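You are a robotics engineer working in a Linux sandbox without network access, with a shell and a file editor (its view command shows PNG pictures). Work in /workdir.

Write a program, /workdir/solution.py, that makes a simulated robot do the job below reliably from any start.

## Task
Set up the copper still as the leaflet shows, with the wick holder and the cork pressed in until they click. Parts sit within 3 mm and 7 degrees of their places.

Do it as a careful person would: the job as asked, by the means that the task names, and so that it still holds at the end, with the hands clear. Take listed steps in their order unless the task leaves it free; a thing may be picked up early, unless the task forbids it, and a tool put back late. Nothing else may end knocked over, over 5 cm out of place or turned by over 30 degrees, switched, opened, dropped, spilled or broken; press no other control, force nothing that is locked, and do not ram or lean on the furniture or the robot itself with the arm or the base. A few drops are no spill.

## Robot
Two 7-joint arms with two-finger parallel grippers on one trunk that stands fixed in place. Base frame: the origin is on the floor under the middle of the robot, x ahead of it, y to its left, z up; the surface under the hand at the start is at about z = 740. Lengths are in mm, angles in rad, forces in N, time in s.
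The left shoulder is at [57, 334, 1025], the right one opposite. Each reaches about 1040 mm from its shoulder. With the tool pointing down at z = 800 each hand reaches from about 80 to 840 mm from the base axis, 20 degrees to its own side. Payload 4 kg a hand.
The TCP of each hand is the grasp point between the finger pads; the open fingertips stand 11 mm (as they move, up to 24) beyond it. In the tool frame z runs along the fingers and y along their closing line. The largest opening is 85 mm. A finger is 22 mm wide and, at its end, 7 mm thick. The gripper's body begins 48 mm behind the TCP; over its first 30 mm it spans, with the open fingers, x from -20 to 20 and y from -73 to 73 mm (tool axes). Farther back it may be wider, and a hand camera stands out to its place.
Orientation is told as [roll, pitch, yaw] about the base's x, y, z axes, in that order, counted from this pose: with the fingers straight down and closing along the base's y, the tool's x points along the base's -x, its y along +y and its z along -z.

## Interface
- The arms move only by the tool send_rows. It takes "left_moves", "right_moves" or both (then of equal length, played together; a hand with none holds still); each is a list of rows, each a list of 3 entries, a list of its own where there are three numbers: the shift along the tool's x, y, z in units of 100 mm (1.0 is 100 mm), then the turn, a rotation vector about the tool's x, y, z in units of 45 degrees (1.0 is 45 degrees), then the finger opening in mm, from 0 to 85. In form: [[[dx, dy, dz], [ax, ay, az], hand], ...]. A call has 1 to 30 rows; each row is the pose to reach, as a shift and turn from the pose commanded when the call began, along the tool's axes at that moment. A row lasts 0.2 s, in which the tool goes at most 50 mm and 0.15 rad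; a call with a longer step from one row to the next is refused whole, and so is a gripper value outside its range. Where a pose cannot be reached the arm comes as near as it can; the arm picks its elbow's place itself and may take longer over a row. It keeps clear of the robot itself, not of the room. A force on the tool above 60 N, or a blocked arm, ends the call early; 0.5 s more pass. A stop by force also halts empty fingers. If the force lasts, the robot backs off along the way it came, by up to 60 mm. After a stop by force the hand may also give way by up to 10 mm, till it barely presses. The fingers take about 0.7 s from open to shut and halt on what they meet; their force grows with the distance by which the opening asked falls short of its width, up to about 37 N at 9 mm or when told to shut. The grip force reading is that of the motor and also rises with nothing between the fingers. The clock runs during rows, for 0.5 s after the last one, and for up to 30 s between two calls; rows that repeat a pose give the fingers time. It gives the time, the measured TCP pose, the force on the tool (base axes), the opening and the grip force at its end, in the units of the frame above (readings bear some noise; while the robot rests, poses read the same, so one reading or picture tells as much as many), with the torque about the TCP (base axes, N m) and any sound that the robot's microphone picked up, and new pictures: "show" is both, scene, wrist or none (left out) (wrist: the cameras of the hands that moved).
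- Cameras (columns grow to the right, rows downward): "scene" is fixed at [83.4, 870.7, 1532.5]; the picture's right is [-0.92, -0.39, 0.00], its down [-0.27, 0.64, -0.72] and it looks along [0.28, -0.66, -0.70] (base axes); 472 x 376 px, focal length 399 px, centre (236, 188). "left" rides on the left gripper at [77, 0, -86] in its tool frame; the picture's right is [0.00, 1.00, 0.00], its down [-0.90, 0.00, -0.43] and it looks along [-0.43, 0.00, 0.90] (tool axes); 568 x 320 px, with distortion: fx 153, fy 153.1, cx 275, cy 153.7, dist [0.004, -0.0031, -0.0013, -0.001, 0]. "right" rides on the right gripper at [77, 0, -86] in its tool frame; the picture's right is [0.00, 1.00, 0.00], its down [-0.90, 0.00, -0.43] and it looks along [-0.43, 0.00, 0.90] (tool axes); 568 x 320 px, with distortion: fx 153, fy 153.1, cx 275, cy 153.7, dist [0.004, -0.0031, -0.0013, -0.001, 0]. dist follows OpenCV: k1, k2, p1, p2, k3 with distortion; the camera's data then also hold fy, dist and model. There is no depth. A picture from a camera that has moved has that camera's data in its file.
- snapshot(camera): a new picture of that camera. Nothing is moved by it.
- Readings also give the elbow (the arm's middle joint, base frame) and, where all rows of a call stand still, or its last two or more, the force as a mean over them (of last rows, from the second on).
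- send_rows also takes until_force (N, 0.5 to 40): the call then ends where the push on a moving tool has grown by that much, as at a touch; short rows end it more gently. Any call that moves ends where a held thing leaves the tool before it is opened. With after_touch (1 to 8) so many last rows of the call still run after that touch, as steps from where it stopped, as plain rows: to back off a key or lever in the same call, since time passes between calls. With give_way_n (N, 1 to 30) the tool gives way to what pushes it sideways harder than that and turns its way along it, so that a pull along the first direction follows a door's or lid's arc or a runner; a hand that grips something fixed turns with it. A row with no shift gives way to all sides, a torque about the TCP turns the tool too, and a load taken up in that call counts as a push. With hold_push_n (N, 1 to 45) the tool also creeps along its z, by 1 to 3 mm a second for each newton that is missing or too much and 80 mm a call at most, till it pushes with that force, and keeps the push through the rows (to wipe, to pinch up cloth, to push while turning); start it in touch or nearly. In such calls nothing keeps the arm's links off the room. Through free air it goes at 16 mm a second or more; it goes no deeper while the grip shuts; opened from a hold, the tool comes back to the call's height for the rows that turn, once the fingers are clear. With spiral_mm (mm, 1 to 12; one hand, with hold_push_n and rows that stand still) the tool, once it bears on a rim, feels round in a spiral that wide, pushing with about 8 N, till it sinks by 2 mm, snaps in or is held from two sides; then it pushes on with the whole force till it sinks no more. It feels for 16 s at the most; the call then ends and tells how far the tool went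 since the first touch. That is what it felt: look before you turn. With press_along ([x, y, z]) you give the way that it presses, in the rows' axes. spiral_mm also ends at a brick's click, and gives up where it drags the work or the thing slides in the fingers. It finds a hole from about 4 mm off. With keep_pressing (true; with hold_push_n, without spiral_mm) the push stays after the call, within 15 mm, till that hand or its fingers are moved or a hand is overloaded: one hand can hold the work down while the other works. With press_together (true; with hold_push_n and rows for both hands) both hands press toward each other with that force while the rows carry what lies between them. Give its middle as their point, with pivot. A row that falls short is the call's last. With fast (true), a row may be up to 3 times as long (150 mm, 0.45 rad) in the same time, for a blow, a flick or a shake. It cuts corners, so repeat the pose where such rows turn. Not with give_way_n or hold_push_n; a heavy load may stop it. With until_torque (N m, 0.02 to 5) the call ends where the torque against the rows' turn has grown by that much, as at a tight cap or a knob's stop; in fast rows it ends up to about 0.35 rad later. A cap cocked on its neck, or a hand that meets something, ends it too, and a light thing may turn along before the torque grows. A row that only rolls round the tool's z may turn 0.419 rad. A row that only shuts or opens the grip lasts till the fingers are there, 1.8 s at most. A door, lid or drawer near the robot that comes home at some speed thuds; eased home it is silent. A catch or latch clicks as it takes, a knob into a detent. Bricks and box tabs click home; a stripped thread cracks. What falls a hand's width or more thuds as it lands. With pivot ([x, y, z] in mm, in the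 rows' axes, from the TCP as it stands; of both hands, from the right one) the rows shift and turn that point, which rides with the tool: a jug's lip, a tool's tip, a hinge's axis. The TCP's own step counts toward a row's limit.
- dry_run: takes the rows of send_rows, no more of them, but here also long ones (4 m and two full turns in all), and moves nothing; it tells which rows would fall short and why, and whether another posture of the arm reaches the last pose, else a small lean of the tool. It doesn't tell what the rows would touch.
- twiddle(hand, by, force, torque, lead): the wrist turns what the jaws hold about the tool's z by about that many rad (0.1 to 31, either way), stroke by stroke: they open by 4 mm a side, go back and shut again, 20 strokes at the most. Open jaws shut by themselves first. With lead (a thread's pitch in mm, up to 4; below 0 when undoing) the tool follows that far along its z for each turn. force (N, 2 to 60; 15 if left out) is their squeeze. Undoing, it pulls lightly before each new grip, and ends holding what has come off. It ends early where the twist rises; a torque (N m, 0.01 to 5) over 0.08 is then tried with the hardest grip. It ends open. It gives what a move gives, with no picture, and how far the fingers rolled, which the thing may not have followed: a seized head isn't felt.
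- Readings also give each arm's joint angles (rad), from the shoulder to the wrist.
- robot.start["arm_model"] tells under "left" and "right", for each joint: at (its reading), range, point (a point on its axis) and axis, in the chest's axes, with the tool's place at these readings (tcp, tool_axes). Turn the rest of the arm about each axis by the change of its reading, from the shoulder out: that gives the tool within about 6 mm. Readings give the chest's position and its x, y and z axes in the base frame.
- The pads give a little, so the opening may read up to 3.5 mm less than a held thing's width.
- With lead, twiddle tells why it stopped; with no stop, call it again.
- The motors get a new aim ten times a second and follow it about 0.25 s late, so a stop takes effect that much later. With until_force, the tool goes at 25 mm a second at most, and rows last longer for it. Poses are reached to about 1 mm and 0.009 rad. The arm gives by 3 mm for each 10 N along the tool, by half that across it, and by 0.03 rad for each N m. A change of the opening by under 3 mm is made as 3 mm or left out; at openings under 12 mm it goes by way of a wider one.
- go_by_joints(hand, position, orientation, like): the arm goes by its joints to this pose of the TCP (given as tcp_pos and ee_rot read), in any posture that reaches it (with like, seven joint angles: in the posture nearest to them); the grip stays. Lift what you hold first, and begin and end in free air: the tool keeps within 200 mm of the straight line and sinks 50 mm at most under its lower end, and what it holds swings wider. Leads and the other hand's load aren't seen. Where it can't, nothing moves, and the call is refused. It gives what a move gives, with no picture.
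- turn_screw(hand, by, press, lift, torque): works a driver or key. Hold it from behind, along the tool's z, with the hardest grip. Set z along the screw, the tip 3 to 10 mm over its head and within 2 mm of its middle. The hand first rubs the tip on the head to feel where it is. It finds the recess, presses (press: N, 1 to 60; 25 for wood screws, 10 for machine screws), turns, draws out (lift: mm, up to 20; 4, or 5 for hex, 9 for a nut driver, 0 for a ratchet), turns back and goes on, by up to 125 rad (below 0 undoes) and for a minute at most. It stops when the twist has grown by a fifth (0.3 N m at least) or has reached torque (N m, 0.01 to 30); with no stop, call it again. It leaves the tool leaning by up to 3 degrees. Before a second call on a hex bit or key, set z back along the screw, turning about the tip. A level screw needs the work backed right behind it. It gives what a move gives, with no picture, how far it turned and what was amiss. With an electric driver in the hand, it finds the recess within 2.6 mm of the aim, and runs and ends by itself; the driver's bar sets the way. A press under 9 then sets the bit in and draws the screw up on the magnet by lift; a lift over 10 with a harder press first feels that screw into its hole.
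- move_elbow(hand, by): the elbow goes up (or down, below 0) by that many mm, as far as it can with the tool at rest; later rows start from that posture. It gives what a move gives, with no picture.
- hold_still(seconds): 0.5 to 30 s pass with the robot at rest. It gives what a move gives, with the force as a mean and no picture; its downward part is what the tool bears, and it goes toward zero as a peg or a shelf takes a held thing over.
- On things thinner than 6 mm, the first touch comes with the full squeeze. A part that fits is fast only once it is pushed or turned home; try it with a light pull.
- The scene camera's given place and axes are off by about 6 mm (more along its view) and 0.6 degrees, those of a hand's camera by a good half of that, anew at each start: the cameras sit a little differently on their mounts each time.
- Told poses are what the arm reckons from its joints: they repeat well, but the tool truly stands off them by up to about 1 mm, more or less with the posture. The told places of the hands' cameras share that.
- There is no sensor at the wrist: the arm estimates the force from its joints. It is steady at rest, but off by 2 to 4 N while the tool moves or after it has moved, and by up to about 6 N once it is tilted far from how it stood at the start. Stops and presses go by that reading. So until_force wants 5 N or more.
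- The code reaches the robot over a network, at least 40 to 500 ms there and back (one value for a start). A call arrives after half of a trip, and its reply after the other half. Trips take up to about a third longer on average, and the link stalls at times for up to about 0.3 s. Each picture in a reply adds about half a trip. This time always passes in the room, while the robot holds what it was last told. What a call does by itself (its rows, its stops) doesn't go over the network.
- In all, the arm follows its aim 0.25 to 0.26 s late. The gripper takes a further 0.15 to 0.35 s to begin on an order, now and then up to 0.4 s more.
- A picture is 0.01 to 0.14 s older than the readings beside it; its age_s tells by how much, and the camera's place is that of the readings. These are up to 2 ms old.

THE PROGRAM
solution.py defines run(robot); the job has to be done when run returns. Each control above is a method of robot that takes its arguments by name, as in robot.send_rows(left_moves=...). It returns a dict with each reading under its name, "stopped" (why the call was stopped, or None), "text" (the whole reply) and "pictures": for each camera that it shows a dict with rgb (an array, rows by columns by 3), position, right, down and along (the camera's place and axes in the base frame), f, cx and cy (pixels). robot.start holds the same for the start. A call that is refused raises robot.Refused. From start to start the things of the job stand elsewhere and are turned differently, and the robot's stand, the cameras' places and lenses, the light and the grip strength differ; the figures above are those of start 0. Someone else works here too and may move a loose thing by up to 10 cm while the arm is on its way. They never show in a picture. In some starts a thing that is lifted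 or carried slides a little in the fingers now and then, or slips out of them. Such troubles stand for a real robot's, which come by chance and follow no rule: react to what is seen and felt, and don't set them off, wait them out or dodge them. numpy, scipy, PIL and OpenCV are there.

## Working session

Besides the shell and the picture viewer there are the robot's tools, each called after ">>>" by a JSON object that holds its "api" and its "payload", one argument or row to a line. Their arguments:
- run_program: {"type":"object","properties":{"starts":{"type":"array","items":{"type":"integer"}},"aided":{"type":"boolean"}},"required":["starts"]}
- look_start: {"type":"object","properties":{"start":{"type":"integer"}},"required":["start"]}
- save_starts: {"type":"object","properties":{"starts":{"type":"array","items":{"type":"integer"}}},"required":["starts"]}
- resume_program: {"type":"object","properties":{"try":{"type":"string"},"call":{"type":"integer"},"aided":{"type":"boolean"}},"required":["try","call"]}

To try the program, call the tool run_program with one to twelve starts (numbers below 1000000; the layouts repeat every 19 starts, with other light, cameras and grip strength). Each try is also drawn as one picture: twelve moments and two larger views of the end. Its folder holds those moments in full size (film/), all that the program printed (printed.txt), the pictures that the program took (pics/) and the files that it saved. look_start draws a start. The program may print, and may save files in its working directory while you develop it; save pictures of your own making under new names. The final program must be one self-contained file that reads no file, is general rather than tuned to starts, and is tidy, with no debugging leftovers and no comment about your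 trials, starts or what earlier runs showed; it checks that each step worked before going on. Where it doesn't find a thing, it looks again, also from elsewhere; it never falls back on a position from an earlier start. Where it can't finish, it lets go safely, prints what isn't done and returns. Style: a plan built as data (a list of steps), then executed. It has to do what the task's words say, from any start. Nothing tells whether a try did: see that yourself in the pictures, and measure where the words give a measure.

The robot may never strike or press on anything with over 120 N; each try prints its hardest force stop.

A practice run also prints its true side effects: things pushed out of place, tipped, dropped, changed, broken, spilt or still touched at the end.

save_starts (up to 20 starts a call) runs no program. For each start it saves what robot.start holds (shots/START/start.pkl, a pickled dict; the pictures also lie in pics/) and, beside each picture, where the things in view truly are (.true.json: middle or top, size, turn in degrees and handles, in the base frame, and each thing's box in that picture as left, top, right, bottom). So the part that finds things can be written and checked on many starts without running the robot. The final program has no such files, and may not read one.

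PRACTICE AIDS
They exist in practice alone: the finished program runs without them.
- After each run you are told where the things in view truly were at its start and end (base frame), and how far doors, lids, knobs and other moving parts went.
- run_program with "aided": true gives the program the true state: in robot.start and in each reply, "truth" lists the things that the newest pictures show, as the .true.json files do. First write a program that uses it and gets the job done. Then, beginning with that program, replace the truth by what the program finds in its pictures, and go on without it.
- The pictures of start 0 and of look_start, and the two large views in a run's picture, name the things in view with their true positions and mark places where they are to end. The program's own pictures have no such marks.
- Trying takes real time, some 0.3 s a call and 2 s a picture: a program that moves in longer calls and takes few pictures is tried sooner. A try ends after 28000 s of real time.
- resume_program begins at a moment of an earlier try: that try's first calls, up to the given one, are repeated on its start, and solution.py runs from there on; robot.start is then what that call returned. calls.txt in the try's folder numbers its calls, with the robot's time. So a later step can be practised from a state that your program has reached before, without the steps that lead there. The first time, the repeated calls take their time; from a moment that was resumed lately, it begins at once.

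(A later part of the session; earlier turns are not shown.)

```bash
cd /workdir; cat src/75_grasp.py src/80_plan.py src/50_room.py
```

```text
# ---------------------------------------------------------------- choosing how to take a part

@dataclass(eq=False)
class Hold:
    """One way of having a part in the fingers: the tool's pose in the part's frame, the part's width,
    and the middle of where the pads touch it."""
    cost: float
    shape: Shape
    tool: np.ndarray
    width: float
    pivot: np.ndarray

    @cached_property
    def clean(self):
        """Whether nothing but the pads touches the part."""
        boxes = np.vstack([finger_boxes(self.width + 3), HAND_BOXES])
        return box_clearance(boxes, carry(inverse(self.tool), self.shape.points)) > 1


@dataclass
class Berth:
    """Where a part is while it is taken or let go of, and how wide the fingers open there."""
    cost: float
    place: np.ndarray
    opening: float


@dataclass
class Transfer:
    """Which hand takes a part how, where from and where to."""
    cost: float
    hand: Hand
    hold: Hold
    start: Berth
    end: Berth


@lru_cache(maxsize=None)
def holds_of(kind):
    """The ways in which the pads get a good line on a part, in families that have the tool turned alike."""
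    families = []
    for grip in kind.grips:
        line, tip = np.linspace(grip.start, grip.end, 60), fingertip(grip.width)
        span = np.linalg.norm(line[-1] - line[0])
        step = 1.5 if span < 14 else 3.0
        offsets = np.array(list(itertools.product(np.arange(-12, 13, step), (0,), np.arange(-3, 9 + min(span, 20), step))))
        for flip, lean in itertools.product((0, np.pi) if kind.period or not grip.leans else (0,),
                                            np.arange(-10, 11) / 4 if grip.leans else (0,)):
            axes, family = turn(grip.turned) @ tool_axes(flip, lean), []
            x, _, z = np.moveaxis((line - line[-1]) @ axes - offsets[:, None], -1, 0)
            touches = (np.abs(x) < PAD - 1) & (z < -1) & (z > -30)
            for i in np.flatnonzero(touches.mean(1) * span > grip.least):
                aside, deep = x[i, touches[i]].mean(), -z[i, touches[i]].mean()
                cost = 10 / (touches[i].mean() * span) + (aside / 8) ** 2 + 2 / deep + deep / 60
                family.append(Hold(cost, kind.shape, pose(line[-1] + axes @ (offsets[i] - UP * tip), axes),
                                   grip.width, line[touches[i]].mean(0)))
            families.append(sorted(family, key=lambda hold: hold.cost))
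    return [family for family in families if family]


def spins_of(kind, place):
    """The poses that a part at this place has when it is turned into itself."""
    if kind.period:
        return [place @ pose(yaw=yaw) for yaw in np.arange(0, WHOLE - 0.1, kind.period)]
    level, count = (np.arctan2(place[2, 1], place[2, 0]), 96) if tilt_of(place) > 0.1 else (-yaw_of(place), 36)
    return [place @ pose(yaw=level + yaw) for yaw in np.arange(count) * WHOLE / count]


@lru_cache(maxsize=None)
def hand_skin(width, opening):
    """Points on the open fingers; and on the whole hand, with the fingertips as they close to a width."""
    fingers = np.vstack([skin(*box, 4.0) for box in finger_boxes(opening)[[0, 1, 5, 6]]])
    coarse = np.vstack([finger_boxes(opening)[[2, 3, 4, 7, 8, 9]], HAND_BOXES]) + [[-3], [3]]
    others = [skin(*box, 4.0) for box in finger_boxes(width)[::5]] + [skin(*box, 12.0) for box in coarse]
    return len(fingers), np.vstack([fingers, *others]).T.astype(np.float32)


class Site:
    """A place where a part is to be taken or left, straight from above.  It keeps how high
    the hand has to stay round it, for several clearances."""
    CLEARANCES, DREADS = (1.5, 3, 5, 8), (np.inf, 4.0, 1.0, 0.3, 0.0)
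    SPAN = 330

    def __init__(self, room, thing, place, rise=50.0):
        self.kind, self.rise = KINDS[thing.name], rise
        self.places = np.array(spins_of(self.kind, place))
        self.corner = np.r_[place[:2, 3] - self.SPAN - 0.5, 0]
        others = self.relief(np.vstack([body.points + UP * 2 * body.margin for body in room.bodies([thing])]), 13)
        self.heights = np.stack([cv2.dilate(others, disc(c)).ravel() + c / 2.5 for c in self.CLEARANCES])
        self.own = cv2.dilate(self.relief(carry(place, thing.shape.points), 5), disc(1)).ravel()
        self.turns, self.strain, self.berth = map(lru_cache(maxsize=None), (self.turns, self.strain, self.berth))

    def relief(self, points, gap):
        """The greatest height of the points over each square millimetre, with narrow gaps closed."""
        heights = np.full((2 * self.SPAN,) * 2, TABLE, np.float32)
        cells = (points - self.corner)[:, :2].astype(int)
        within = ((cells >= 0) & (cells < 2 * self.SPAN)).all(1)
        np.maximum.at(heights, tuple(cells[within].T), points[within, 2].astype(np.float32))
        return cv2.morphologyEx(heights, cv2.MORPH_CLOSE, np.ones((gap, gap)))

    def crowding(self, tool, width, opening):
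        """What it costs that the hand comes near to things."""
        fingers, points = hand_skin(width, opening)
        x, y, z = np.float32(tool[:3, :3]) @ points + np.float32(tool[:3, 3] - self.corner)[:, None]
        cells = x.astype(int) * 2 * self.SPAN + y.astype(int)
        if (z[:fingers] < self.own.take(cells[:fingers])).any():
            return np.inf
        return self.DREADS[(z > self.heights.take(cells, axis=1, mode="clip")).all(1).sum()]

    def turns(self, hand, lead):
        """The part's spins that suit a family of holds, the likeliest first, with what their slants cost."""
        tools = self.places @ lead.tool
        outward = unit((tools[0, :3, 3] - hand.chain.shoulder) * (1, 1, 0))
        tilts, rolls = np.arccos(np.clip(-tools[:, 2, 2], -1, 1)), np.abs(tools[:, 2, 1])
        costs = 0.7 * tilts ** 2 + 0.1 * (1 - tools[:, :3, 0] @ outward) + 5 * rolls ** 2
        return [(costs[i], i) for i in np.argsort(costs) if tilts[i] < 1.65 and (rolls[i] < 0.55 or len(tools) == 1)]

    def strain(self, hand, lead, spin):
        """What the arm's posture costs for a family of holds, down there and above."""
        tools = [shifted(self.places[spin] @ lead.tool, UP * up) for up in (self.rise, 0)]
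        if not hand.chain.in_reach(tools[0]) or hand.clearance(tools[0], HAND_BOXES) < ROOMY + 2:
            return np.inf
        postures = [hand.chain.posture(tool) for tool in tools]
        for margin, cost in ((25, 0.0), (8, 2.5)):
            ease = min(hand.ease(joints, margin) for joints in postures)
            if ease > 0:
                return cost + 2 * max(0, 0.55 - ease) if ease > LEEWAY else np.inf
        return np.inf

    def berth(self, hand, lead, hold):
        """The best way for a hand to be here with a hold, or None."""
        best, limit = None, 8.0
        tips = carry(hold.tool, corners(finger_boxes(hold.width)[::5]).reshape(-1, 3))
        lowest = (self.places[:, 2, :3] @ tips.T).min(1) + self.places[:, 2, 3]
        for slant, spin in self.turns(hand, lead):
            if slant >= limit:
                break
            base = slant + self.strain(hand, lead, spin) if lowest[spin] > TABLE + 0.6 else np.inf
            for extra, pinch in ((6, 1.2), (10, 0.3), (15, 0.0), (45, 1.0)):
                if base + pinch < limit:
                    opening = min(max(hold.width + extra, 14), 85)
                    cost = base + pinch + self.crowding(self.places[spin] @ hold.tool, hold.width, opening)
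                    if cost < limit:
                        best, limit = Berth(cost, self.places[spin], opening), cost - 0.03
        return best


def plan_transfer(hands, here, there, limit, backward=False):
    """The best way under the limit for one of the hands to bring a part from one site to another, or None.
    backward: the second site is the likelier one to rule a hold out."""
    best, options = None, []
    for family, hand in itertools.product(holds_of(here.kind), hands):
        turns = [site.turns(hand, family[0]) for site in (here, there)]
        if all(turns):
            whim = hand.failures // 2 * (1 + np.sin(1e3 * family[0].cost * hand.failures))      # after failures, try otherwise
            options.append((family[0].cost + turns[0][0][0] + turns[1][0][0] + whim, family, hand))
    for least, family, hand in sorted(options, key=first):
        sites, lead = (there, here) if backward else (here, there), family[0]
        if least >= limit or not all(any(site.strain(hand, lead, spin) < np.inf for _, spin in site.turns(hand, lead))
                                     for site in sites):
            continue
        for hold in family:
            cost, berths = least + hold.cost - lead.cost, []
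            for site in sites:
                berth = cost < limit and hold.clean and site.berth(hand, lead, hold)
                cost += berth.cost - site.turns(hand, lead)[0][0] if berth else np.inf
                berths.append(berth)
            if cost < limit:
                best, limit = Transfer(cost, hand, hold, *berths[::-1 if backward else 1]), 0.93 * cost
    return best


def free_spots(room, thing):
    """Open places on the table, those that are roomy and near to the thing first."""
    others = np.vstack([body.points[::3, :2] for body in room.bodies([thing])])
    low, high = room.table.min(0) + 70, room.table.max(0) - 110
    grid = np.stack(np.meshgrid(*[np.arange(a, b, 25) for a, b in zip(low, high)]), -1).reshape(-1, 2)
    free = cKDTree(others).query(grid)[0] - thing.shape.reach
    worth = (np.minimum(free, 110) - np.linalg.norm(grid - thing.middle[:2], axis=1) / 8
             - np.maximum(np.linalg.norm(np.abs(grid) - (57, 250), axis=1) - 520, 0))
    spots = []
    for i in np.argsort(-worth):
        if free[i] > 20 and len(spots) < 6 and all(np.linalg.norm(grid[i] - spot) > 90 for spot in spots):
            spots.append(grid[i])
    return spots


def stops_at(room, thing, spot, rest):
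    """The sites on a spot of the table where a thing rests so, turned this way and that."""
    for yaw in np.arange(0, max(KINDS[thing.name].period_at(rest), 0.1), np.pi / 3):
        place = pose(yaw=yaw) @ rest
        yield Site(room, thing, shifted(place, (*(spot - carry(place, thing.shape.middle)[:2]), TABLE)))


def plan_tipping(hands, thing, here, tilts, limit):
    """The best way to set a thing down in the open at the first of these tilts that can be had, or None."""
    best, room = None, hands[0].room
    for tilt in tilts:
        for spot in free_spots(room, thing)[:4]:
            for stop in stops_at(room, thing, spot, tipped(thing.shape, tilt)):
                best = plan_transfer(hands, here, stop, 0.9 * best.cost if best else limit) or best
        if best:
            break
    return best


def plan_relay(hands, thing, here, there, limit):
    """The best way to set a thing down in the open so that it can be brought on from there, or None.
    With no site to bring it to, it is to be stood up on the spot."""
    best, room, rests = None, hands[0].room, here.kind.rests
    like_now = sorted(rests, key=lambda rest: abs(tilt_of(rest) - min(tilt_of(thing.pose), np.pi / 2)))
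    for rest, spot in itertools.product(like_now, free_spots(room, thing)):
        goal = there or next(stops_at(room, thing, spot, rests[0]))
        for stop in stops_at(room, thing, spot, rest):
            relay = plan_transfer(hands, here, stop, limit - 1.5)
            onward = relay and plan_transfer(hands, stop, goal, limit - relay.cost, backward=True)
            if onward:
                best, limit = relay, 0.9 * (relay.cost + onward.cost)
                best.total = relay.cost + onward.cost  # DEV
        if best:
            return best
    return None


# ---------------------------------------------------------------- the plan

@dataclass(frozen=True)
class Step:
    """A part, the things that take it, where its origin ends on the board, and how deep the hand brings it
    into them.  drop: how far it slides on by itself, where the fingers have no room to follow."""
    part: str
    onto: tuple
    seat: tuple
    depth: float
    clicks: bool = False
    drop: float = 0.0


ATTEMPTS = 12      # at each step

PLAN = [
    Step("lamp", ("board",), (BOILER_X, 0, 18), 3.5),
    Step("flask", ("board",), (COOLER_X, 0, 18), 3.5),
    Step("wick holder", ("lamp",), (BOILER_X, 0, 37), 8, clicks=True),
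    Step("funnel", ("flask",), (COOLER_X, 0, 56), 12),
    *[Step(leg, ("board",), tuple(socket), 12) for leg, socket in zip(LEGS, thirds(52, BOILER_X, 20))],
    Step("trivet", ("board",), (BOILER_X, 0, 72), 12),
    Step("tripod", ("board",), (COOLER_X, 0, 18), 8),
    Step("boiler", ("trivet",), (BOILER_X, 0, 76), 8),
    Step("can", ("tripod",), (COOLER_X, 0, 102), 8),
    Step("sieve", ("boiler",), (BOILER_X, 0, 131), 14),
    Step("coil", ("can",), (COOLER_X, 0, 92), 12, drop=8),
    Step("column", ("boiler",), (BOILER_X, 0, 135), 10),
    Step("lid", ("coil",), (COOLER_X, 0, 190), 28),
    Step("basket", ("column",), (BOILER_X, 0, 153), 38),
    Step("dome", ("column",), (BOILER_X, 0, 181), 10),
    Step("pipe", ("dome", "coil"), (5, 0, 209), 10),
    Step("cork", ("pipe",), (BOILER_X, 0, 258), 9, clicks=True),
    Step("thermometer", ("cork",), (BOILER_X, 0, 258), 22)]


# ---------------------------------------------------------------- the room

FAR = 30.0           # clearances are not told apart beyond this
TALLEST = 100.0      # no part stands higher on the table


class Trouble(Exception):
    """A step did not go as it should."""


class Obstacle:
    """Points to keep away from, by a margin more than from others."""

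    def __init__(self, points, margin=0.0):
        self.points, self.margin = np.asarray(points, np.float32), margin
        self.low, self.high = self.points.min(0) - margin, self.points.max(0) + margin

    def near(self, low, high):
        return (self.low < high + FAR).all() and (self.high > low - FAR).all()


class Thing:
    """A shape at its place in the room."""

    def __init__(self, name, shape, place, margin=0.0):
        self.name, self.shape, self.margin = name, shape, margin
        self.put(place)

    def put(self, place):
        self.pose, self.middle = place, carry(place, self.shape.middle)
        self.body = Obstacle(carry(place, self.shape.points), self.margin)


def box_clearance(boxes, points):
    """The least distance from boxes to points, below 0 where a point is inside one."""
    points = points[((points > boxes[:, 0].min(0) - FAR) & (points < boxes[:, 1].max(0) + FAR)).all(1)]
    if not len(points):
        return FAR
    outside = [np.abs(points[:, k, None] - boxes[:, :, k].mean(1)) - np.ptp(boxes[:, :, k], axis=1) / 2
               for k in range(3)]
    return np.maximum(np.maximum(outside[0], outside[1]), outside[2]).min()


class Room:
    """The table, the walls to its right and behind it, and the things on it that are not in a hand."""

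    def __init__(self, table):
        self.table, self.things = table, {}
        self.missing = {}             # the things that are to be looked for, and where they were last
        self.floor = TABLE + 280      # all that has not been found yet is taken to be lower than this
        sides = [(a + b) / 2 for a, b in zip(table, np.roll(table, 1, axis=0))]
        outward = unit(sides - table.mean(0))
        self.walls = [(outward[i], outward[i] @ sides[i]) for i in (outward[:, 1].argmin(), outward[:, 0].argmax())]

    def add(self, thing):
        self.things[thing.name] = thing
        self.missing.pop(thing.name, None)

    def lose(self, thing):
        self.things.pop(thing.name, None)
        self.missing[thing.name] = thing.middle
        self.floor = max(self.floor, TABLE + min(2 * thing.shape.reach, TALLEST))

    def bodies(self, skip=()):
        return [thing.body for thing in self.things.values() if thing not in skip]

    def wall_clearance(self, points):
        sill = np.where(points[:, 2] > TABLE + 230, 28, 8)
        return min((offset - points[:, :2] @ normal - sill).min() for normal, offset in self.walls)

    def clearance(self, tool, boxes, obstacles, floor):
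        """How far boxes that ride with the tool stay from the walls and these obstacles, and thrice
        how far from the floor's height."""
        points = carry(tool, corners(boxes).reshape(-1, 3))
        low, high, back = points.min(0), points.max(0), inverse(tool).astype(np.float32)
        least = min(FAR, 3 * (low[2] - floor), self.wall_clearance(points))
        for obstacle in obstacles:
            if least > 0 and obstacle.near(low, high):
                local = obstacle.points @ back[:3, :3].T + back[:3, 3]
                grown = np.float32(boxes + [[-obstacle.margin], [obstacle.margin]])
                least = min(least, box_clearance(grown, local))
        return least

    def arm_clearance(self, spine, obstacles, radius=52.0):
        """The same for an arm that runs through these points."""
        least = min(FAR, self.wall_clearance(spine) - radius)
        for start, end in zip(spine, spine[1:]):
            low, high, along = np.minimum(start, end) - radius, np.maximum(start, end) + radius, end - start
            for obstacle in obstacles:
                if obstacle.near(low, high):
                    offsets = obstacle.points - start
                    offsets -= np.outer(np.clip(offsets @ along / (along @ along), 0, 1), along)
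                    least = min(least, np.sqrt((offsets ** 2).sum(1).min()) - radius - obstacle.margin)
        return least
```

```bash
cd /workdir; cat src/85_build.py
```

```text
# ---------------------------------------------------------------- handling the parts

PROUD = 3.0      # how far a part that has not clicked yet stands above its seat, roughly


def mouth_of(thing):
    """The piece of a thing that takes the next part, and the middle of its top in the thing's frame."""
    piece = PIPE_HEAD if thing.shape is PIPE else thing.shape
    return piece, np.r_[piece.lathes[0].origin[:2], piece.points[:, 2].max()]


class Builder(Crew):
    """Carries out the steps of the plan."""

    def __init__(self, robot):
        super().__init__(robot)
        self.plan = None      # the newest transfer
        self.relayed = set()      # the parts that have been set down on their way

    def nominal(self, name):
        return self.room.things["board"].pose @ pose(next(step.seat for step in PLAN if step.part == name))

    # -- looking closely

    def sight(self, thing, shape, shots, turns, span):
        """Corrects a thing's pose by pictures of it or of a piece of it; tells whether it shows there."""
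        place, support = fit_widely(shape, thing.pose, shots, self.others(thing), turns, span)
        note("sight", thing.name, round(support, 2), place[:3, 3] - thing.pose[:3, 3], round(np.degrees(turn_vector(place[:3, :3] @ thing.pose[:3, :3].T)[2]), 1), show=[(thing.name, place)], shots=len(shots))  # DEV
        if support > 0.3:
            thing.put(place)
        return support > 0.3

    def sight_board(self, hand, shot):
        board = self.room.things["board"]
        place, support = max((fit(BOARD, board.pose, [shot], (slack, slack, 2, 0, 0, slack / 300), self.others(board), spreads)
                              for slack, spreads in ((3, NARROW), (8, (9, *WIDE)))),
                             key=itemgetter(1))
        note("sight", "board", round(support, 2), place[:3, 3] - board.pose[:3, 3], round(np.degrees(wrap(yaw_of(place) - yaw_of(board.pose))), 1), show=[("board", place)])  # DEV
        if support < 0.3:
            self.find_board(hand)
            raise Trouble("the board has been moved")
        self.move_board(place)

    def mind_neighbours(self, shot):
        self.take_stock([shot])
        if self.room.missing:
            raise Trouble(f"the {' and the '.join(self.room.missing)} got out of place")

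    def locate(self, hand, thing, facing):
        """Looks at a loose thing and its neighbours from close above, and corrects its pose."""
        top = np.r_[thing.middle[:2], thing.body.high[2]]
        shots = [hand.look_at(top, 110 + thing.shape.reach / 2, slant, facing) for slant in (0.0, 0.55)]
        if not self.sight(thing, thing.shape, shots, KINDS[thing.name].period_at(thing.pose) > 0, 6):
            self.lose(thing)
        self.mind_neighbours(shots[0])

    def measure(self, hand, step, facing):
        """The pose in which a part fits the things that are to take it, as this hand's camera sees them."""
        if step.onto == ("board",):
            shot = hand.look_at(carry(self.room.things["board"].pose, (*step.seat[:2], 25)), 140, 0.0, facing)
            self.sight_board(hand, shot)
            self.mind_neighbours(shot)
            return self.nominal(step.part)
        should, are = [], []
        for parent in (self.room.things[name] for name in step.onto):
            piece, mouth = mouth_of(parent)
            shot = hand.look_at(carry(parent.pose, mouth), 140, 0.0, facing)
            self.sight_board(hand, shot)
            self.mind_neighbours(shot)
            if not self.sight(parent, piece, [shot], False, 3):
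                self.inspect(hand, parent)
            should.append(carry(self.nominal(parent.name), mouth) * (1, 1, 0))
            are.append(carry(parent.pose, mouth) * (1, 1, 0))
            note("parent", parent.name, (are[-1] - should[-1])[:2])  # DEV
        centre, off = np.mean(should, 0), np.mean(are, 0) - np.mean(should, 0)
        yaw = np.cross(should - centre, np.subtract(are, should))[:, 2].sum() / (np.square(should - centre).sum() + 1)
        return moved(self.nominal(step.part), np.r_[off, UP * yaw], centre)

    def inspect(self, hand, thing, proud=0.0):
        """Makes sure that a thing sits where it was fitted, or stands proud of there by so much,
        if need be from more sides; corrects its pose."""
        hand.take_turn()
        shots, turns = [hand.look()], KINDS[thing.name].period > 0
        for slant, yaw, enough in ((0.0, 0.0, 0.5), (0.6, 1.5, 0.48), (0.6, -1.5, 0.42)):
            top = np.r_[thing.middle[:2], thing.body.high[2]]
            shots.append(hand.look_at(top, 125, slant, heading_of(shots[0].tool) + yaw))
            if not slant:
                self.sight_board(hand, shots[-1])
            for slack, spreads in ((2, NARROW), (4, WIDE)):
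                place, support = fit(thing.shape, shifted(thing.pose, UP * proud), shots,
                                     (slack, slack, 2, 0.04, 0.04, slack / 40 * turns), self.others(thing), spreads)
                off = carry(place, thing.shape.middle) - thing.middle
                note("inspect", round(support, 2), "moved", off, "off", place[:3, 3] - self.nominal(thing.name)[:3, 3], "tilt", round(np.degrees(tilt_of(place)), 1), show=[(thing.name, place)], shots=len(shots))  # DEV
                if support > enough and np.hypot(*off[:2]) < 3.5 and abs(off[2] - proud) < 5 and tilt_of(place) < 0.09:
                    thing.put(pose(thing.pose[:3, 3] + off * (1, 1, 0), yaw=yaw_of(place)))
                    return
        self.fitted.remove(thing.name)
        thing.put(place)
        if support < enough:
            self.lose(thing)
        raise Trouble(f"the {thing.name} does not sit in its place")

    # -- taking

    def outline_way(self, thing, step):
        """The next transfer that brings a thing toward its seat, and whether it gets there with it.  A part that
        has fallen over is stood up first if it can stand; one that can't be turned so far is turned part way."""
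        kind, tilt, here = KINDS[thing.name], tilt_of(thing.pose), Site(self.room, thing, thing.pose)
        if kind.stands and tilt > 0.1:
            there, direct = None, plan_tipping(self.hands, thing, here, np.arange(0, 0.7 * kind.brink, 0.3), 12)
        else:
            there = Site(self.room, thing, shifted(self.nominal(step.part), UP * step.drop), step.depth + 28)
            direct = plan_transfer(self.hands, here, there, 12)
        awkward = not direct or direct.start.cost > 2 and thing.name not in self.relayed
        way = (awkward and plan_relay(self.hands, thing, here, there, direct.cost + 1 if direct else 18) or direct
               or plan_tipping(self.hands, thing, here, np.arange(0.6, tilt - 0.4, 0.3), 14))
        if not way:
            raise Trouble(f"there is no way to take the {thing.name}")
        return way, bool(there) and way is direct

    def choose(self, thing, step):
        """The same, but planned on close views of both its ends."""
        rough, final = self.outline_way(thing, step)
        hand, end = rough.hand, rough.end.place
        if final:
            end = shifted(self.measure(hand, step, heading_of(end @ rough.hold.tool)), UP * step.drop)
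        self.locate(hand, thing, heading_of(rough.start.place @ rough.hold.tool))
        plan = plan_transfer([hand], Site(self.room, thing, thing.pose),
                             Site(self.room, thing, end, step.depth + 28 if final else 50), 16)
        if not plan:
            raise Trouble(f"the {thing.name} lies otherwise than it seemed")
        note("plan", "" if final else f"relay{np.degrees(tilt_of(end)):.0f}", plan.hand.name, np.array([plan.hold.cost, plan.start.cost, plan.end.cost]), "tilts", np.degrees([np.pi - tilt_of(b.place @ plan.hold.tool) for b in (plan.start, plan.end)]).round(), "w", plan.hold.width, plan.start.opening, plan.end.opening)  # DEV
        return plan, final

    def pick(self, thing, plan):
        hand, hold, place = plan.hand, plan.hold, plan.start.place
        tool, hand.opening = place @ hold.tool, plan.start.opening
        hand.travel(hand.clear_above(tool, 20))
        seen, support = fit(thing.shape, place, [hand.look()], 3 * ON_TABLE, self.others(thing))
        note("hover", round(support, 2), (seen[:3, 3] - place[:3, 3]) @ tool[:3, :3], show=[(thing.name, seen)])  # DEV
        if support < 0.2 or np.linalg.norm(seen[:3, 3] - place[:3, 3]) > 4:
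            self.lose(thing)
            raise Trouble(f"the {thing.name} has been moved")
        if hand.feel_to(tool, 5, 9) > 2.5:
            hand.rise()
            self.lose(thing)
            raise Trouble(f"the fingers met something on their way to the {thing.name}")
        e0 = (hand.pose[:3, 3] - tool[:3, 3]) @ tool[:3, :3]  # DEV
        hand.grip(0)
        note("grip", e0, (hand.pose[:3, 3] - tool[:3, 3]) @ tool[:3, :3], "gap", round(hand.gap - hold.width, 1), hand.reading("force"))  # DEV
        if not -4.5 < hand.gap - hold.width < 3:
            hand.grip(plan.start.opening)
            hand.rise()
            self.lose(thing)
            raise Trouble(f"the fingers did not get the {thing.name}")
        planned, seen = inverse(hold.tool), inverse(hand.pose) @ shifted(place, (seen - place)[:3, 3] / 2)
        miss = np.r_[carry(seen, hold.pivot) - carry(planned, hold.pivot), turn_vector(seen[:3, :3] @ planned[:3, :3].T)]
        hand.hold = moved(planned, miss * (1, 0, 1, 0, 1, 0), carry(planned, hold.pivot))      # the pads align the rest
        hand.load = self.room.things.pop(thing.name)
        self.haunts.setdefault(thing.name, [place, self.nominal(thing.name)])
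        self.unracked.add(thing.name)
        self.plan = plan
        note("gripped")  # DEV
        hand.rise()
        self.follow_slip(hand, hand.look())

    def follow_slip(self, hand, shot):
        """Corrects how the load sits in the fingers if a picture shows that it has slid; tells whether it has."""
        thing, plan = hand.load, self.plan
        pull = shot.tool[:3, :3] @ -(plan.start.place @ plan.hold.tool)[2, :3]
        place = slip_of(shot, thing.shape, thing.pose, plan.hold.pivot, pull)
        note("hold", "slid" if place is not None else "", "gap", round(hand.gap - plan.hold.width, 1), show=[(thing.name, thing.pose if place is None else place)])  # DEV
        if place is None:
            return False
        swung = not np.allclose(place[:3, :3], thing.pose[:3, :3])
        thing.put(place)
        hand.hold = inverse(shot.tool) @ place
        if swung:
            raise Trouble(f"the {thing.name} has swung in the fingers")
        return True

    # -- setting down

    def bring_over(self, hand, place, height):
        """Holds the load above a place, by a height at least; returns the tool's pose for that place."""
        thing = hand.load
        for _ in range(3):
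            hand.travel(hand.clear_above(place @ inverse(hand.hold), height))
            shot = hand.look()
            if not self.follow_slip(hand, shot):
                break
        frame = pose(carry(thing.pose, self.plan.hold.pivot), shot.tool[:3, :3])
        seen = fit(thing.shape, thing.pose, [shot], (0.2, 1, 0.2, 0.005, 0.005, 0.005), (), (2, 1.5, 1, 1), frame)[0]
        aside = carry(inverse(frame) @ seen, self.plan.hold.pivot)[1]
        note("aside", round(aside, 1))  # DEV
        hand.hold = shifted(hand.hold, (0, aside, 0))
        return place @ inverse(hand.hold)

    def lower(self, hand, tool, depth, enough, beyond=5):
        """Lowers the load into what takes it by a depth, till it touches down or the tool is beyond its pose.  Where
        that isn't near enough to the pose, it feels round for the way in.  Returns how far above the pose it ends."""
        hand.feel_to(shifted(tool, UP * (depth + 3)), 5, 9)
        left = hand.feel_to(shifted(tool, -UP * beyond), 1.3, 6) - beyond
        note("insert", "err", (hand.pose[:3, 3] - tool[:3, 3])[:2], "left", round(left, 1), hand.reading("force"), hand.reading("torque") * 100, hand.link.readings["stopped"] is not None)  # DEV
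        for remedy, above in ((hand.push, enough), (hand.wiggle, enough),
                              (partial(hand.push, spiral_mm=4), max(enough, 0.4 * depth))):
            if depth and left > above:
                t0 = hand.link.readings["t"]  # DEV
                remedy()
                left = hand.pose[2, 3] - tool[2, 3]
                note("wiggle" if remedy == hand.wiggle else "push" if remedy == hand.push else "spiral", hand.pose[:3, 3] - tool[:3, 3], hand.reading("force"), round(hand.link.readings["t"] - t0), said(hand.link.readings))  # DEV
        return left

    def let_go(self, hand, place, opening):
        thing, hand.load = hand.load, None
        thing.put(place)
        self.room.add(thing)
        hand.grip(opening)
        hand.rise()

    def set_down(self, hand, place, opening):
        """Leaves the load at a place on the table or in a rack."""
        depth = 10 * (carry(place, hand.load.shape.points)[:, 2].min() > TABLE + 5)
        tool = self.bring_over(hand, place, 15)
        self.lower(hand, tool, depth, 2.5)
        self.let_go(hand, place, 85 if tilt_of(place) > 0.1 and hand.has_room(tool, 85) else opening)

    def put_back(self, hand):
        """Leaves the load where it was taken or, if that can't be, on an open spot."""
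        thing, start = hand.load, self.plan.start
        places = [start.place] if carry(start.place, thing.shape.points)[:, 2].min() < TABLE + 25 else []
        for way, spot, yaw in itertools.product((start.place, thing.pose), free_spots(self.room, thing), range(6)):
            place = pose(rotation=turn(UP * yaw) @ way[:3, :3])
            points = carry(place, thing.shape.points)
            places.append(shifted(place, np.r_[spot - points.mean(0)[:2], TABLE - points[:, 2].min()]))
        for place in places:
            tool = place @ inverse(hand.hold)
            if hand.has_room(tool, start.opening) and hand.route(hand.clear_above(tool, 15), 10):
                note("TROUBLE", "put back", places.index(place) if 0 else "")  # DEV
                self.set_down(hand, place, start.opening)
                return
        raise Trouble(f"there is no place for the {thing.name}")

    # -- fitting

    def insert(self, hand, step, berth):
        """Brings the load into its seat and, if it is one that clicks, tries to press it home at once."""
        thing, tool = hand.load, self.bring_over(hand, berth.place, step.depth + 4)
        if not hand.has_room(shifted(tool, UP * 2 * step.clicks), berth.opening):
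            raise Trouble(f"the {step.part} has slid too far in the fingers")
        enough = 5.0 if step.clicks else min(2.5, 0.6 * step.depth)
        left = self.lower(hand, tool, step.depth, enough, 0 if step.drop else 5)
        if not -3.5 - step.drop < left < enough:
            raise Trouble(f"the {step.part} does not go in")
        if step.clicks:
            hand.bear_down(32, left + 4)
        self.fitted.append(thing.name)
        self.let_go(hand, shifted(berth.place, -UP * step.drop), berth.opening)

    def press(self, hand, thing):
        """Pushes a part home with the fingertips, which shut a little above its shoulder."""
        shoulder, hand.opening = carry(thing.pose, KINDS[thing.name].grips[0].end), 24
        for lean, yaw in itertools.product((0, 0.2, -0.2, 0.4, -0.4), np.array([0, 1, -1, 2, -2, 3, -3, 4, -4, 6]) * np.pi / 6):
            axes, height = tool_axes(heading_of(hand.aim) + yaw, lean), 7.5 + 8 * abs(lean)
            tool = pose(shoulder + UP * height - axes[:, 2] * fingertip(0), axes)
            if hand.ease(hand.chain.posture(shifted(tool, UP * 20))) > LEEWAY + 0.1 and hand.has_room(tool, 24):
                break
        else:
            raise Trouble(f"the {thing.name} is out of reach")
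        hand.travel(hand.clear_above(tool, 15))
        if hand.feel_to(tool, 3, 7) < 2:
            hand.grip(0)
            note("press", round(hand.gap, 1), lean, hand.reading("force"))  # DEV
            hand.bear_down(42, height + 2)
            hand.grip(24)
        hand.rise()

    def fetch(self, step):
        """Brings a part into its seat, or else to where it can be taken better."""
        thing = self.room.things[step.part]
        if tilt_of(thing.pose) > 0.1:
            self.examine(thing)
        if (np.abs(thing.pose - self.nominal(step.part))[:3, 3] < (3, 3, 2)).all() and tilt_of(thing.pose) < 0.09:
            self.fitted.append(thing.name)
            return
        plan, final = self.choose(thing, step)
        self.pick(thing, plan)
        if final:
            self.insert(plan.hand, step, plan.end)
        else:
            self.relayed.add(thing.name)
            self.set_down(plan.hand, plan.end.place, plan.end.opening)

    def confirm(self, step, clicks):
        """Makes sure that a part sits in its seat, and presses it home if it should have clicked and has not."""
        hand, thing = self.plan.hand, self.room.things[step.part]
        if step.clicks and self.link.clicks == clicks:
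            self.inspect(hand, thing, PROUD)
            self.press(hand, thing)
            if self.link.clicks == clicks:
                self.fitted.remove(thing.name)
                thing.put(shifted(thing.pose, UP * PROUD))
                raise Trouble(f"the {step.part} does not click")
        self.inspect(hand, thing)

    def set_right(self):
        """After a mishap: frees the hands, and finds what has gone astray."""
        for hand in self.hands:
            if not hand.is_parked and (hand.adrift or hand.clearance(hand.aim, hand.boxes()) < ROOMY):
                hand.rise()
            if hand.load:
                self.put_back(hand)
        self.seek()

    def carry_out(self, step):
        note("STEP", step.part)  # DEV
        trouble, clicks = Trouble(f"the {step.part} does not get to its place"), self.link.clicks
        for hand in self.hands:
            hand.failures = 0
        for _ in range(ATTEMPTS):
            try:
                self.set_right()
                for earlier in PLAN[:PLAN.index(step)]:
                    if earlier.part not in self.fitted:
                        self.carry_out(earlier)
                if step.part not in self.room.things:
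                    self.room.missing[self.rack_of(step.part)], self.room.floor = None, TABLE + TALLEST
                    self.seek()
                if step.part not in self.room.things:
                    trouble = Trouble(f"the {step.part} is not to be found")
                    break
                if step.part not in self.fitted:
                    self.fetch(step)
                if step.part in self.fitted:
                    return self.confirm(step, clicks)
            except Trouble as reason:
                trouble = reason
                for hand in self.hands:
                    hand.failures += not hand.is_parked
                note("TROUBLE", reason)  # DEV
        raise trouble

    def withdraw(self):
        """Puts down what a hand still holds and takes both away from the table."""
        for hand in sorted(self.hands, key=lambda hand: hand.is_parked):
            if self.room and not hand.is_parked:
                for action in (hand.rise, lambda: hand.load and self.put_back(hand), hand.park):
                    with contextlib.suppress(Trouble):
                        action()


def run(robot):
    builder = Builder(robot)
    try:
        builder.survey()
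        for step in PLAN:
            builder.carry_out(step)
        print("The still is set up.")
    except Trouble as reason:
        print(f"Given up, as {reason}. Not fitted:", ", ".join(step.part for step in PLAN if step.part not in builder.fitted))
    finally:
        builder.withdraw()
```

```bash
cd /workdir; cat src/60_hand.py
```

```text
# ---------------------------------------------------------------- arms

WRIST = np.array([0.0, 0.0, -310.0])      # where the wrist's axes meet, in the tool's frame
ROOMY = 10.0                              # the clearance that is kept on the way
LEEWAY = 0.2                              # the angle that is kept from the joints' ends


class Chain:
    """An arm's joints, to foresee its postures."""

    def __init__(self, model, chest):
        self.rest, self.limits = np.array(model["at"]), np.array(model["range"])
        self.points, self.axes = np.array(model["point"]) + chest, unit(model["axis"])
        self.tool = pose(np.array(model["tcp"]) + chest, np.array(model["tool_axes"]).T)
        self.shoulder = np.r_[self.points[0, :2], self.points[1, 2]]
        self.upper, self.lower = np.linalg.norm(self.points[[3, 5]] - self.points[[1, 3]], axis=1)

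    def forward(self, joints):
        """The tool's pose, and a point on each joint's axis with that axis."""
        rotation, shift, points, axes = np.eye(3), np.zeros(3), [], []
        for point, axis, angle in zip(self.points, self.axes, joints - self.rest):
            points.append(rotation @ point + shift)
            axes.append(rotation @ axis)
            rotation = rotation @ turn(axis * angle)
            shift = points[-1] - rotation @ point
        return pose(shift, rotation) @ self.tool, np.array(points), np.array(axes)

    def spine(self, joints):
        return self.forward(joints)[1][[1, 3, 5, 6]]

    def in_reach(self, goal):
        return 265 < np.linalg.norm(carry(goal, WRIST) - self.shoulder) < self.upper + self.lower - 16

    def step(self, joints, goal, free=1.0):
        """The least change of the free joints that brings the tool to a goal close by, or None."""
        for _ in range(10):
            tool, points, axes = self.forward(joints)
            miss = np.r_[(goal[:3, 3] - tool[:3, 3]) / 300, cv2.Rodrigues(goal[:3, :3] @ tool[:3, :3].T)[0][:, 0]]
            if np.linalg.norm(miss) < 3e-3:
                return joints
            rates = np.vstack([np.cross(axes, tool[:3, 3] - points).T / 300, axes.T]) * free
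            change = rates.T @ np.linalg.solve(rates @ rates.T + 1e-4 * np.eye(6), miss)
            joints = joints + change / max(1, 2 * np.abs(change).max())
        return None

    def posture(self, goal):
        """The joints that bring the tool to the goal with the elbow straight up, or None."""
        if not self.in_reach(goal):
            return None
        out = carry(goal, WRIST) - self.shoulder
        a, b, c = self.upper, self.lower, np.linalg.norm(out)
        pitch = np.arccos(out[2] / c) - np.arccos((a * a + c * c - b * b) / (2 * a * c))
        bend = np.arccos((c * c - a * a - b * b) / (2 * a * b))
        point = np.arctan2(goal[:2, 2] @ unit(out[:2]), goal[2, 2]) % (2 * np.pi)
        joints = np.array([np.arctan2(out[1], out[0]) * self.axes[0, 2], pitch, 0, bend, 0, point - pitch - bend, 0])
        tool, _, axes = self.forward(joints)
        joints[6] = np.arctan2(np.cross(tool[:3, 0], goal[:3, 0]) @ axes[6], tool[:3, 0] @ goal[:3, 0])
        joints = self.step(joints, goal, np.arange(7) != 2)
        return None if joints is None else wrap(joints)

    def arc(self, postures, goal, pace):
        """The tool's poses, row by row, on an even way of the joints through these postures."""
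        tools = [self.forward(joints)[0] for a, b in zip(postures, postures[1:])
                 for joints in np.linspace(a, b, int(np.abs(b - a).max() / 0.1) + 2)[1:]]
        tools = [self.forward(postures[0])[0], *tools[:-1], goal]
        return [p for a, b in zip(tools, tools[1:]) for p in between(a, b, pace - 6, 0.12)]

    def leeway(self, joints):
        """The least angle that is left to any joint's end.  A stretched elbow or wrist counts as one,
        and so does an upper arm that stands upright and twisted, as it may swing round from there."""
        if joints is None:
            return -1.0
        return min((joints - self.limits[:, 0]).min(), (self.limits[:, 1] - joints).min(),
                   joints[3] - 0.15, joints[5] - 0.1, 0.7 + 2 * abs(joints[1]) - abs(joints[2]))


def between(start, goal, pace, swing=0.14):
    """Evenly spaced poses after the start up to the goal, at most a pace and a swing apart."""
    shift, spin = goal[:3, 3] - start[:3, 3], turn_vector(goal[:3, :3] @ start[:3, :3].T)
    count = max(1, int(np.ceil(max(np.linalg.norm(shift) / pace, np.linalg.norm(spin) / swing))))
    return [pose(start[:3, 3] + shift * s, turn(spin * s) @ start[:3, :3])
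            for s in np.arange(1, count + 1) / count]


def sweep(start, goal, corners_on_way, yaw, pace):
    """Poses from the start over some points to the goal, resting a row at each of them.  The tool turns
    on the legs that are not upright, going round the vertical by the given yaw."""
    points = np.array([start[:3, 3], *corners_on_way, goal[:3, 3]])
    legs = np.diff(points, axis=0)
    level = np.linalg.norm(legs[:, :2], axis=1) + 1e-3 * (np.arange(len(legs)) == len(legs) // 2)
    marks = np.r_[0, np.cumsum(level) / level.sum()]
    lean = turn_vector(turn(-UP * yaw) @ goal[:3, :3] @ start[:3, :3].T)
    poses = []
    for point, leg, before, after in zip(points, legs, marks, marks[1:]):
        count = np.ceil(max(np.linalg.norm(leg) / pace, (after - before) * np.linalg.norm(UP * yaw + lean) / 0.125))
        for s in np.arange(1, count + 1) / max(count, 1):
            share = before + s * (after - before)
            poses.append(pose(point + s * leg, turn(UP * yaw * share) @ turn(lean * share) @ start[:3, :3]))
        poses += poses[-1:] * int(count > 0)
    return poses[:-1] or [goal]


class Link:
    """The robot, the newest of its readings, and how many clicks it has heard."""

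    def __init__(self, robot):
        self.robot, self.readings, self.clicks = robot, robot.start, 0

    def call(self, control, **arguments):
        try:
            reply = getattr(self.robot, control)(**arguments)
        except self.robot.Refused as reason:
            raise Trouble(f"{control} was refused: {reason}") from reason
        if "left_tcp_pos" in reply:
            self.readings = reply
        self.clicks += any(sound in str(reply.get("heard")) for sound in ("snap", "click"))
        return reply


class Hand:
    """One arm with its gripper and camera.  It moves only while the other one is parked."""

    def __init__(self, link, name):
        self.link, self.name, self.mount = link, name, Mount()
        self.side = 1 if name == "left" else -1
        self.chain = Chain(link.readings["arm_model"][name], np.array(link.readings["chest position"]))
        self.aim, self.opening = self.pose, 85.0
        self.room = self.other = None
        self.load = self.hold = None      # the thing in the fingers, and its pose in the tool's frame
        self.home = pose((345, 55 + 345 * self.side, 1070), tool_axes(self.side * np.pi / 2))
        self.aloft = self.chain.posture(self.home) * (1, 0, 0, 0, 0, 0, 1) + (0, 0, 0, 1.35, 0, 0.45, 0)
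        spine = np.vstack([self.chain.spine(self.aloft), self.chain.forward(self.aloft)[0][:3, 3]])
        self.parked = Obstacle(np.vstack([np.linspace(a, b, 12) for a, b in zip(spine, spine[1:])]), 75)
        self.foot = Obstacle(self.chain.shoulder + np.outer(np.arange(-300, 30, 30), UP), 60)
        self.is_parked = self.adrift = False
        self.failures = 0      # at the present step

    def reading(self, what):
        return np.array(self.link.readings[f"{self.name}_{what}"], float)

    @property
    def pose(self):
        return pose(self.reading("tcp_pos"),
                    Rotation.from_euler("xyz", self.reading("ee_rot")).as_matrix() @ tool_axes(0))

    @property
    def gap(self):
        return float(self.reading("finger_gap"))

    # -- what is in the way

    def boxes(self):
        """Boxes round the hand: with its load, which may slide a little, or else at the opening
        that it has and the one that it is to have."""
        boxes = [finger_boxes(self.gap), HAND_BOXES]
        if self.load:
            points = self.load.shape.points
            for slab in np.array_split(carry(self.hold, points[np.argsort(points[:, 2])]), 3):
                boxes.append([[slab.min(0) - (7, 0, 0), slab.max(0) + (7, 0, 9)]])
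        elif abs(self.opening - self.gap) > 3:
            boxes.append(finger_boxes(self.opening))
        return np.vstack(boxes)

    def clearance(self, tool, boxes, floor=None):
        obstacles = [*self.room.bodies(), self.other.parked, self.other.foot, self.foot]
        return self.room.clearance(tool, boxes, obstacles, floor or self.room.floor)

    def has_room(self, tool, opening):
        """Whether the hand itself can be at a pose and open there."""
        boxes = np.vstack([finger_boxes(self.gap), finger_boxes(opening), HAND_BOXES])
        return self.clearance(tool, boxes, TABLE - 1) > -1 and self.ease(self.chain.posture(tool)) > LEEWAY / 2

    def ease(self, joints, margin=5.0):
        """The leeway of a posture; below 0 if the arm comes within the margin of something in it."""
        leeway, obstacles = self.chain.leeway(joints), [*self.room.bodies(), self.other.parked]
        if leeway > 0 and self.room.arm_clearance(self.chain.spine(joints), obstacles) < margin:
            return -1.0
        return leeway

    def passable(self, poses, margin):
        """Whether the hand can go through these poses from where it is.  Straight above the way's ends
        it keeps the margin, or the room that it has at them; from there on more and more."""
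        boxes, joints = self.boxes(), self.reading("joint angles")
        if not all(map(self.chain.in_reach, poses[2:])):
            return False
        ends = [(end, min(margin, self.clearance(end, boxes) - 1)) for end in (self.aim, poses[-1])]
        for p in (p for a, b in zip([self.aim, *poses], poses) for p in between(a, b, 2 * ROOMY)):
            needs = [least + np.linalg.norm((p - end)[:2, 3]) / 8 + 15 * np.linalg.norm((p - end)[:3, :3])
                     for end, least in ends]
            if self.clearance(p, boxes) < min(ROOMY, *needs):
                return False
        least = min(LEEWAY / 2, self.ease(joints) - 0.02)
        for p in poses:
            joints = self.chain.step(joints, p)
            if joints is None or self.ease(joints) < least:
                return False
        return True

    def route(self, goal, patience=0):
        """Rows that lead to the goal, as low and as short as there is room for, or None."""
        there = self.chain.posture(goal)
        if there is None:
            return None
        here, start = self.reading("joint angles"), self.aim
        swing = (there - here) @ (1, 0, -1, 0, 0, 0, 1) * self.chain.axes[0, 2]      # roughly the turn about the vertical
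        yaw = swing + wrap(heading_of(goal) - heading_of(start) - swing)
        a, b = start[:3, 3], goal[:3, 3]
        top = max(a[2], b[2])
        ways = [[]] + [[(*a[:2], top + up), (*b[:2], top + up)] for up in (0, 35, 70, 120, 180)]
        chance, pace = np.random.default_rng(0), 36 if self.load else 46
        detours, postures = [], [there]
        for _ in range(patience):
            bearing, out = self.side * chance.uniform(-1.1, 0.5), chance.uniform(300, 580)
            hub = (*(self.chain.shoulder[:2] + out * np.array([np.cos(bearing), np.sin(bearing)])),
                   chance.uniform(860, 1130))
            detours.append([a + UP * chance.choice([0, 30, 70]), hub, b + UP * chance.choice([0, 30, 70])])
            postures.append((here + there) / 2 + chance.normal((0, -0.3, 0, 0, 0, 0, 0), 0.25))
        detours.sort(key=lambda way: np.linalg.norm(np.diff([a, *way, b], axis=0), axis=1).sum())
        for margin in (ROOMY, 2.0):
            for poses in itertools.chain((sweep(start, goal, way, yaw, pace) for way in ways + detours),
                                         (self.chain.arc([here, via, there], goal, pace) for via in postures)):
                if self.passable(poses, margin):
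                    return poses
        return None

    # -- moving

    def send(self, poses, **options):
        """One call of rows.  Returns the reply; "done" in it tells that no stop or limit cut it short."""
        steps = [inverse(self.aim) @ p for p in poses]
        rows = [[(s[:3, 3] / 100).tolist(), (turn_vector(s[:3, :3]) / (np.pi / 4)).tolist(), float(self.opening)]
                for s in steps]
        reply = self.link.call("send_rows", **{f"{self.name}_moves": rows}, **options)
        reply["done"] = not reply["stopped"] and "out of reach" not in reply["text"]
        if reply["done"]:
            self.aim = poses[-1]
        elif "until_force" in options:
            way = unit((poses[-1] - self.aim)[:3, 3])
            self.aim = shifted(self.aim, way * (way @ (self.pose - self.aim)[:3, 3]))
        else:
            self.aim = self.pose
        self.adrift |= not reply["done"]
        self.mind_load(reply)
        return reply

    def mind_load(self, reply):
        thing = self.load
        if thing:
            thing.put(self.pose @ self.hold)
            if "left the tool" in (reply["stopped"] or "") or self.gap < 2.5:
                self.load = None
                self.room.lose(thing)
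                raise Trouble(f"the {thing.name} slipped out of the fingers")

    def follow(self, poses):
        for row in range(0, len(poses), 23):
            reply = self.send(poses[row:row + 23])
            if not reply["done"]:
                raise Trouble(f"the {self.name} arm was stopped: {reply['stopped'] or 'out of reach'}")

    def feel_to(self, goal, pace, force):
        """Straight toward a pose till the push grows by that force; returns how far above it the tool is."""
        poses = between(self.aim, goal, pace)
        for row in range(0, len(poses), 30):
            if not self.send(poses[row:row + 30], until_force=force)["done"]:
                break
        return self.pose[2, 3] - goal[2, 3]

    def clear_above(self, tool, least=0.0):
        """The lowest pose straight above a tool's from which the hand can travel, or else the roomiest in reach."""
        boxes, tried = self.boxes(), []
        for above in (shifted(tool, UP * up) for up in np.arange(least, 200, 5)):
            if tried and (tried[-1][0] > ROOMY + 2 or self.chain.leeway(self.chain.posture(above)) < LEEWAY / 2):
                break
            tried.append((self.clearance(above, boxes), above))
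        return max(tried, key=first)[1]

    def rise(self):
        goal = self.clear_above(self.aim, 10 + max(0.0, (self.pose - self.aim)[2, 3]))
        self.follow(list(filter(self.chain.in_reach, between(self.aim, goal, 14))))
        if self.adrift:      # after a stop or a push, where the arm is told to be is only roughly known
            self.by_joints(self.aim, self.reading("joint angles"))

    def by_joints(self, goal, like):
        turned_by = Rotation.from_matrix(goal[:3, :3] @ tool_axes(0)).as_euler("xyz")
        reply = self.link.call("go_by_joints", hand=self.name, position=goal[:3, 3].tolist(),
                               orientation=turned_by.tolist(), like=like.tolist())
        self.aim, self.adrift = self.pose if reply["stopped"] else goal, False
        self.mind_load(reply)

    def settle_elbow(self, goal):
        """To the goal, with the elbow straight up."""
        self.by_joints(goal, self.chain.posture(goal))

    def bear_down(self, force, depth):
        """Presses down, step by step, till the push reaches a force (half of it after a click) or the tool has
        sunk by a depth; then eases off.  The arm yields outward under a push, so it is aimed inward by as much."""
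        tool, points, axes = self.chain.forward(self.reading("joint angles"))
        rates = np.cross(axes, tool[:3, 3] - points)
        give = 0.36 * (rates.T @ rates[:, 2]) / (rates[:, 2] @ rates[:, 2]) * (1, 1, 0)      # mm for each N
        start, bottom, clicks, push = self.aim, self.pose[2, 3] - depth, self.link.clicks, 0.0
        for down in np.arange(1.5, depth + force / 2, 1.5):
            done = self.send([shifted(start, -UP * down - give * (push + 3))])["done"]
            push = max(self.reading("force")[2], 0)
            note("bear", down, (self.pose - start)[:3, 3], self.reading("force"), self.link.readings.get("heard") or "")  # DEV
            if not done or self.pose[2, 3] < bottom or push > force / (1 + (self.link.clicks > clicks)):
                break
        self.send(between(self.aim, shifted(start, UP * ((self.aim - start)[2, 3] + 0.3 * push) - 3 * give), 4))
        note("eased", (self.pose - start)[:3, 3], self.reading("force"))  # DEV
        self.adrift = True

    def push(self, poses=None, **options):
        """Presses down lightly, where it stands or while it goes through some poses."""
        reply = self.send(poses or [self.aim] * 10, hold_push_n=8,
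                          press_along=(-UP @ self.aim[:3, :3]).tolist(), **options)
        self.aim, self.adrift = self.pose, True
        return reply

    def wiggle(self):
        """Presses lightly while it goes round a small circle and twists to and fro."""
        angles = np.linspace(0, 2 * WHOLE, 25)[1:]
        swell = np.minimum(np.minimum(angles, angles[-1] - angles) / 2, 1)
        motions = [np.array([1.3 * np.cos(a), 1.3 * np.sin(a), 0, 0, 0, 0.02 * np.sin(1.5 * a)]) for a in angles]
        return self.push([moved(self.aim, size * motion, self.load.middle) for motion, size in zip(motions, swell)])

    def mind_elbow(self, twist=0.5):
        """Brings the elbow up again if it has swung to the side by a twist of the upper arm."""
        if abs(self.reading("joint angles")[2]) > twist:
            if self.clearance(self.aim, self.boxes()) > 2 * ROOMY and self.chain.posture(self.aim) is not None:
                self.settle_elbow(self.aim)
            else:
                self.mind_load(self.link.call("move_elbow", hand=self.name, by=300))

    def go_home(self):
        if np.linalg.norm((self.home - self.aim)[:3, 3]) > 1:
            self.mind_elbow()
            self.follow(self.route(self.home, 100) or between(self.aim, self.home, 20))

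    def travel(self, goal):
        """To any pose in free air; where there is no way from here, by way of the home pose."""
        for prepare in (self.take_turn, partial(self.mind_elbow, 0.05), self.go_home, partial(self.mind_elbow, 0.05)):
            prepare()
            poses = self.route(goal, 60)
            if poses:
                self.follow(poses)
                return self.mind_elbow()
        raise Trouble(f"the {self.name} arm finds no free way")

    def park(self):
        """Lifts the arm high above the table, out of the other one's way."""
        if not self.is_parked:
            self.go_home()
            self.by_joints(self.chain.forward(self.aloft)[0], self.aloft)
            self.is_parked = True

    def take_turn(self):
        self.other.park()
        if self.is_parked:
            self.settle_elbow(self.home)
            self.is_parked = False
        self.mind_elbow()

    def grip(self, opening):
        self.opening = opening
        return self.send([self.aim])

    # -- looking

    def look(self):
        reply = self.link.call("snapshot", camera=self.name)
        return Shot(reply["pictures"][self.name], self.pose, self.gap, self.mount, bool(self.load))

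    def look_at(self, target, distance, slant=0.0, facing=None):
        """A picture of a point from about that distance, along a line about that far off the vertical,
        if it can be had.  facing: the yaw that the line should have."""
        self.take_turn()
        options = []
        for yaw, far, off, steep in itertools.product(
                np.arange(12) * np.pi / 6 + (facing or 0), (1, 1.25, 1.6, 2.1),
                (-0.15, -0.45, 0.1), {slant, -slant, 0.3, -0.3, 0.6, -0.6, 0.9}):
            axes = tool_axes(yaw, steep + off)
            line = turn(UP * yaw) @ (np.sin(steep), 0, -np.cos(steep))
            tool = pose(target - far * distance * line - axes @ CAMERA_AT, axes)
            cost = (2.5 * np.log(far) + 3.5 * abs(abs(steep) - slant) + 0.5 * abs(off + 0.1) + 0.3 * abs(steep + off)
                    + np.linalg.norm(tool[:3, 3] - self.aim[:3, 3]) / 600
                    + (0.12 * (3 - np.trace(axes.T @ self.aim[:3, :3])) if facing is None
                       else 1.2 * abs(wrap(yaw + np.pi * (steep < 0) - facing))))
            if self.chain.in_reach(tool):
                options.append((cost, tool))
        boxes, tries = self.boxes(), 0
        for _, tool in sorted(options, key=lambda option: option[0]):
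            if self.clearance(tool, boxes) > ROOMY + 2 and self.ease(self.chain.posture(tool)) > LEEWAY + 0.1:
                poses, tries = self.route(tool, 10), tries + 1
                if poses:
                    self.follow(poses)
                    self.mind_elbow()
                    return self.look()
                if tries > 12:
                    break
        raise Trouble(f"the {self.name} camera can't get a view")
```

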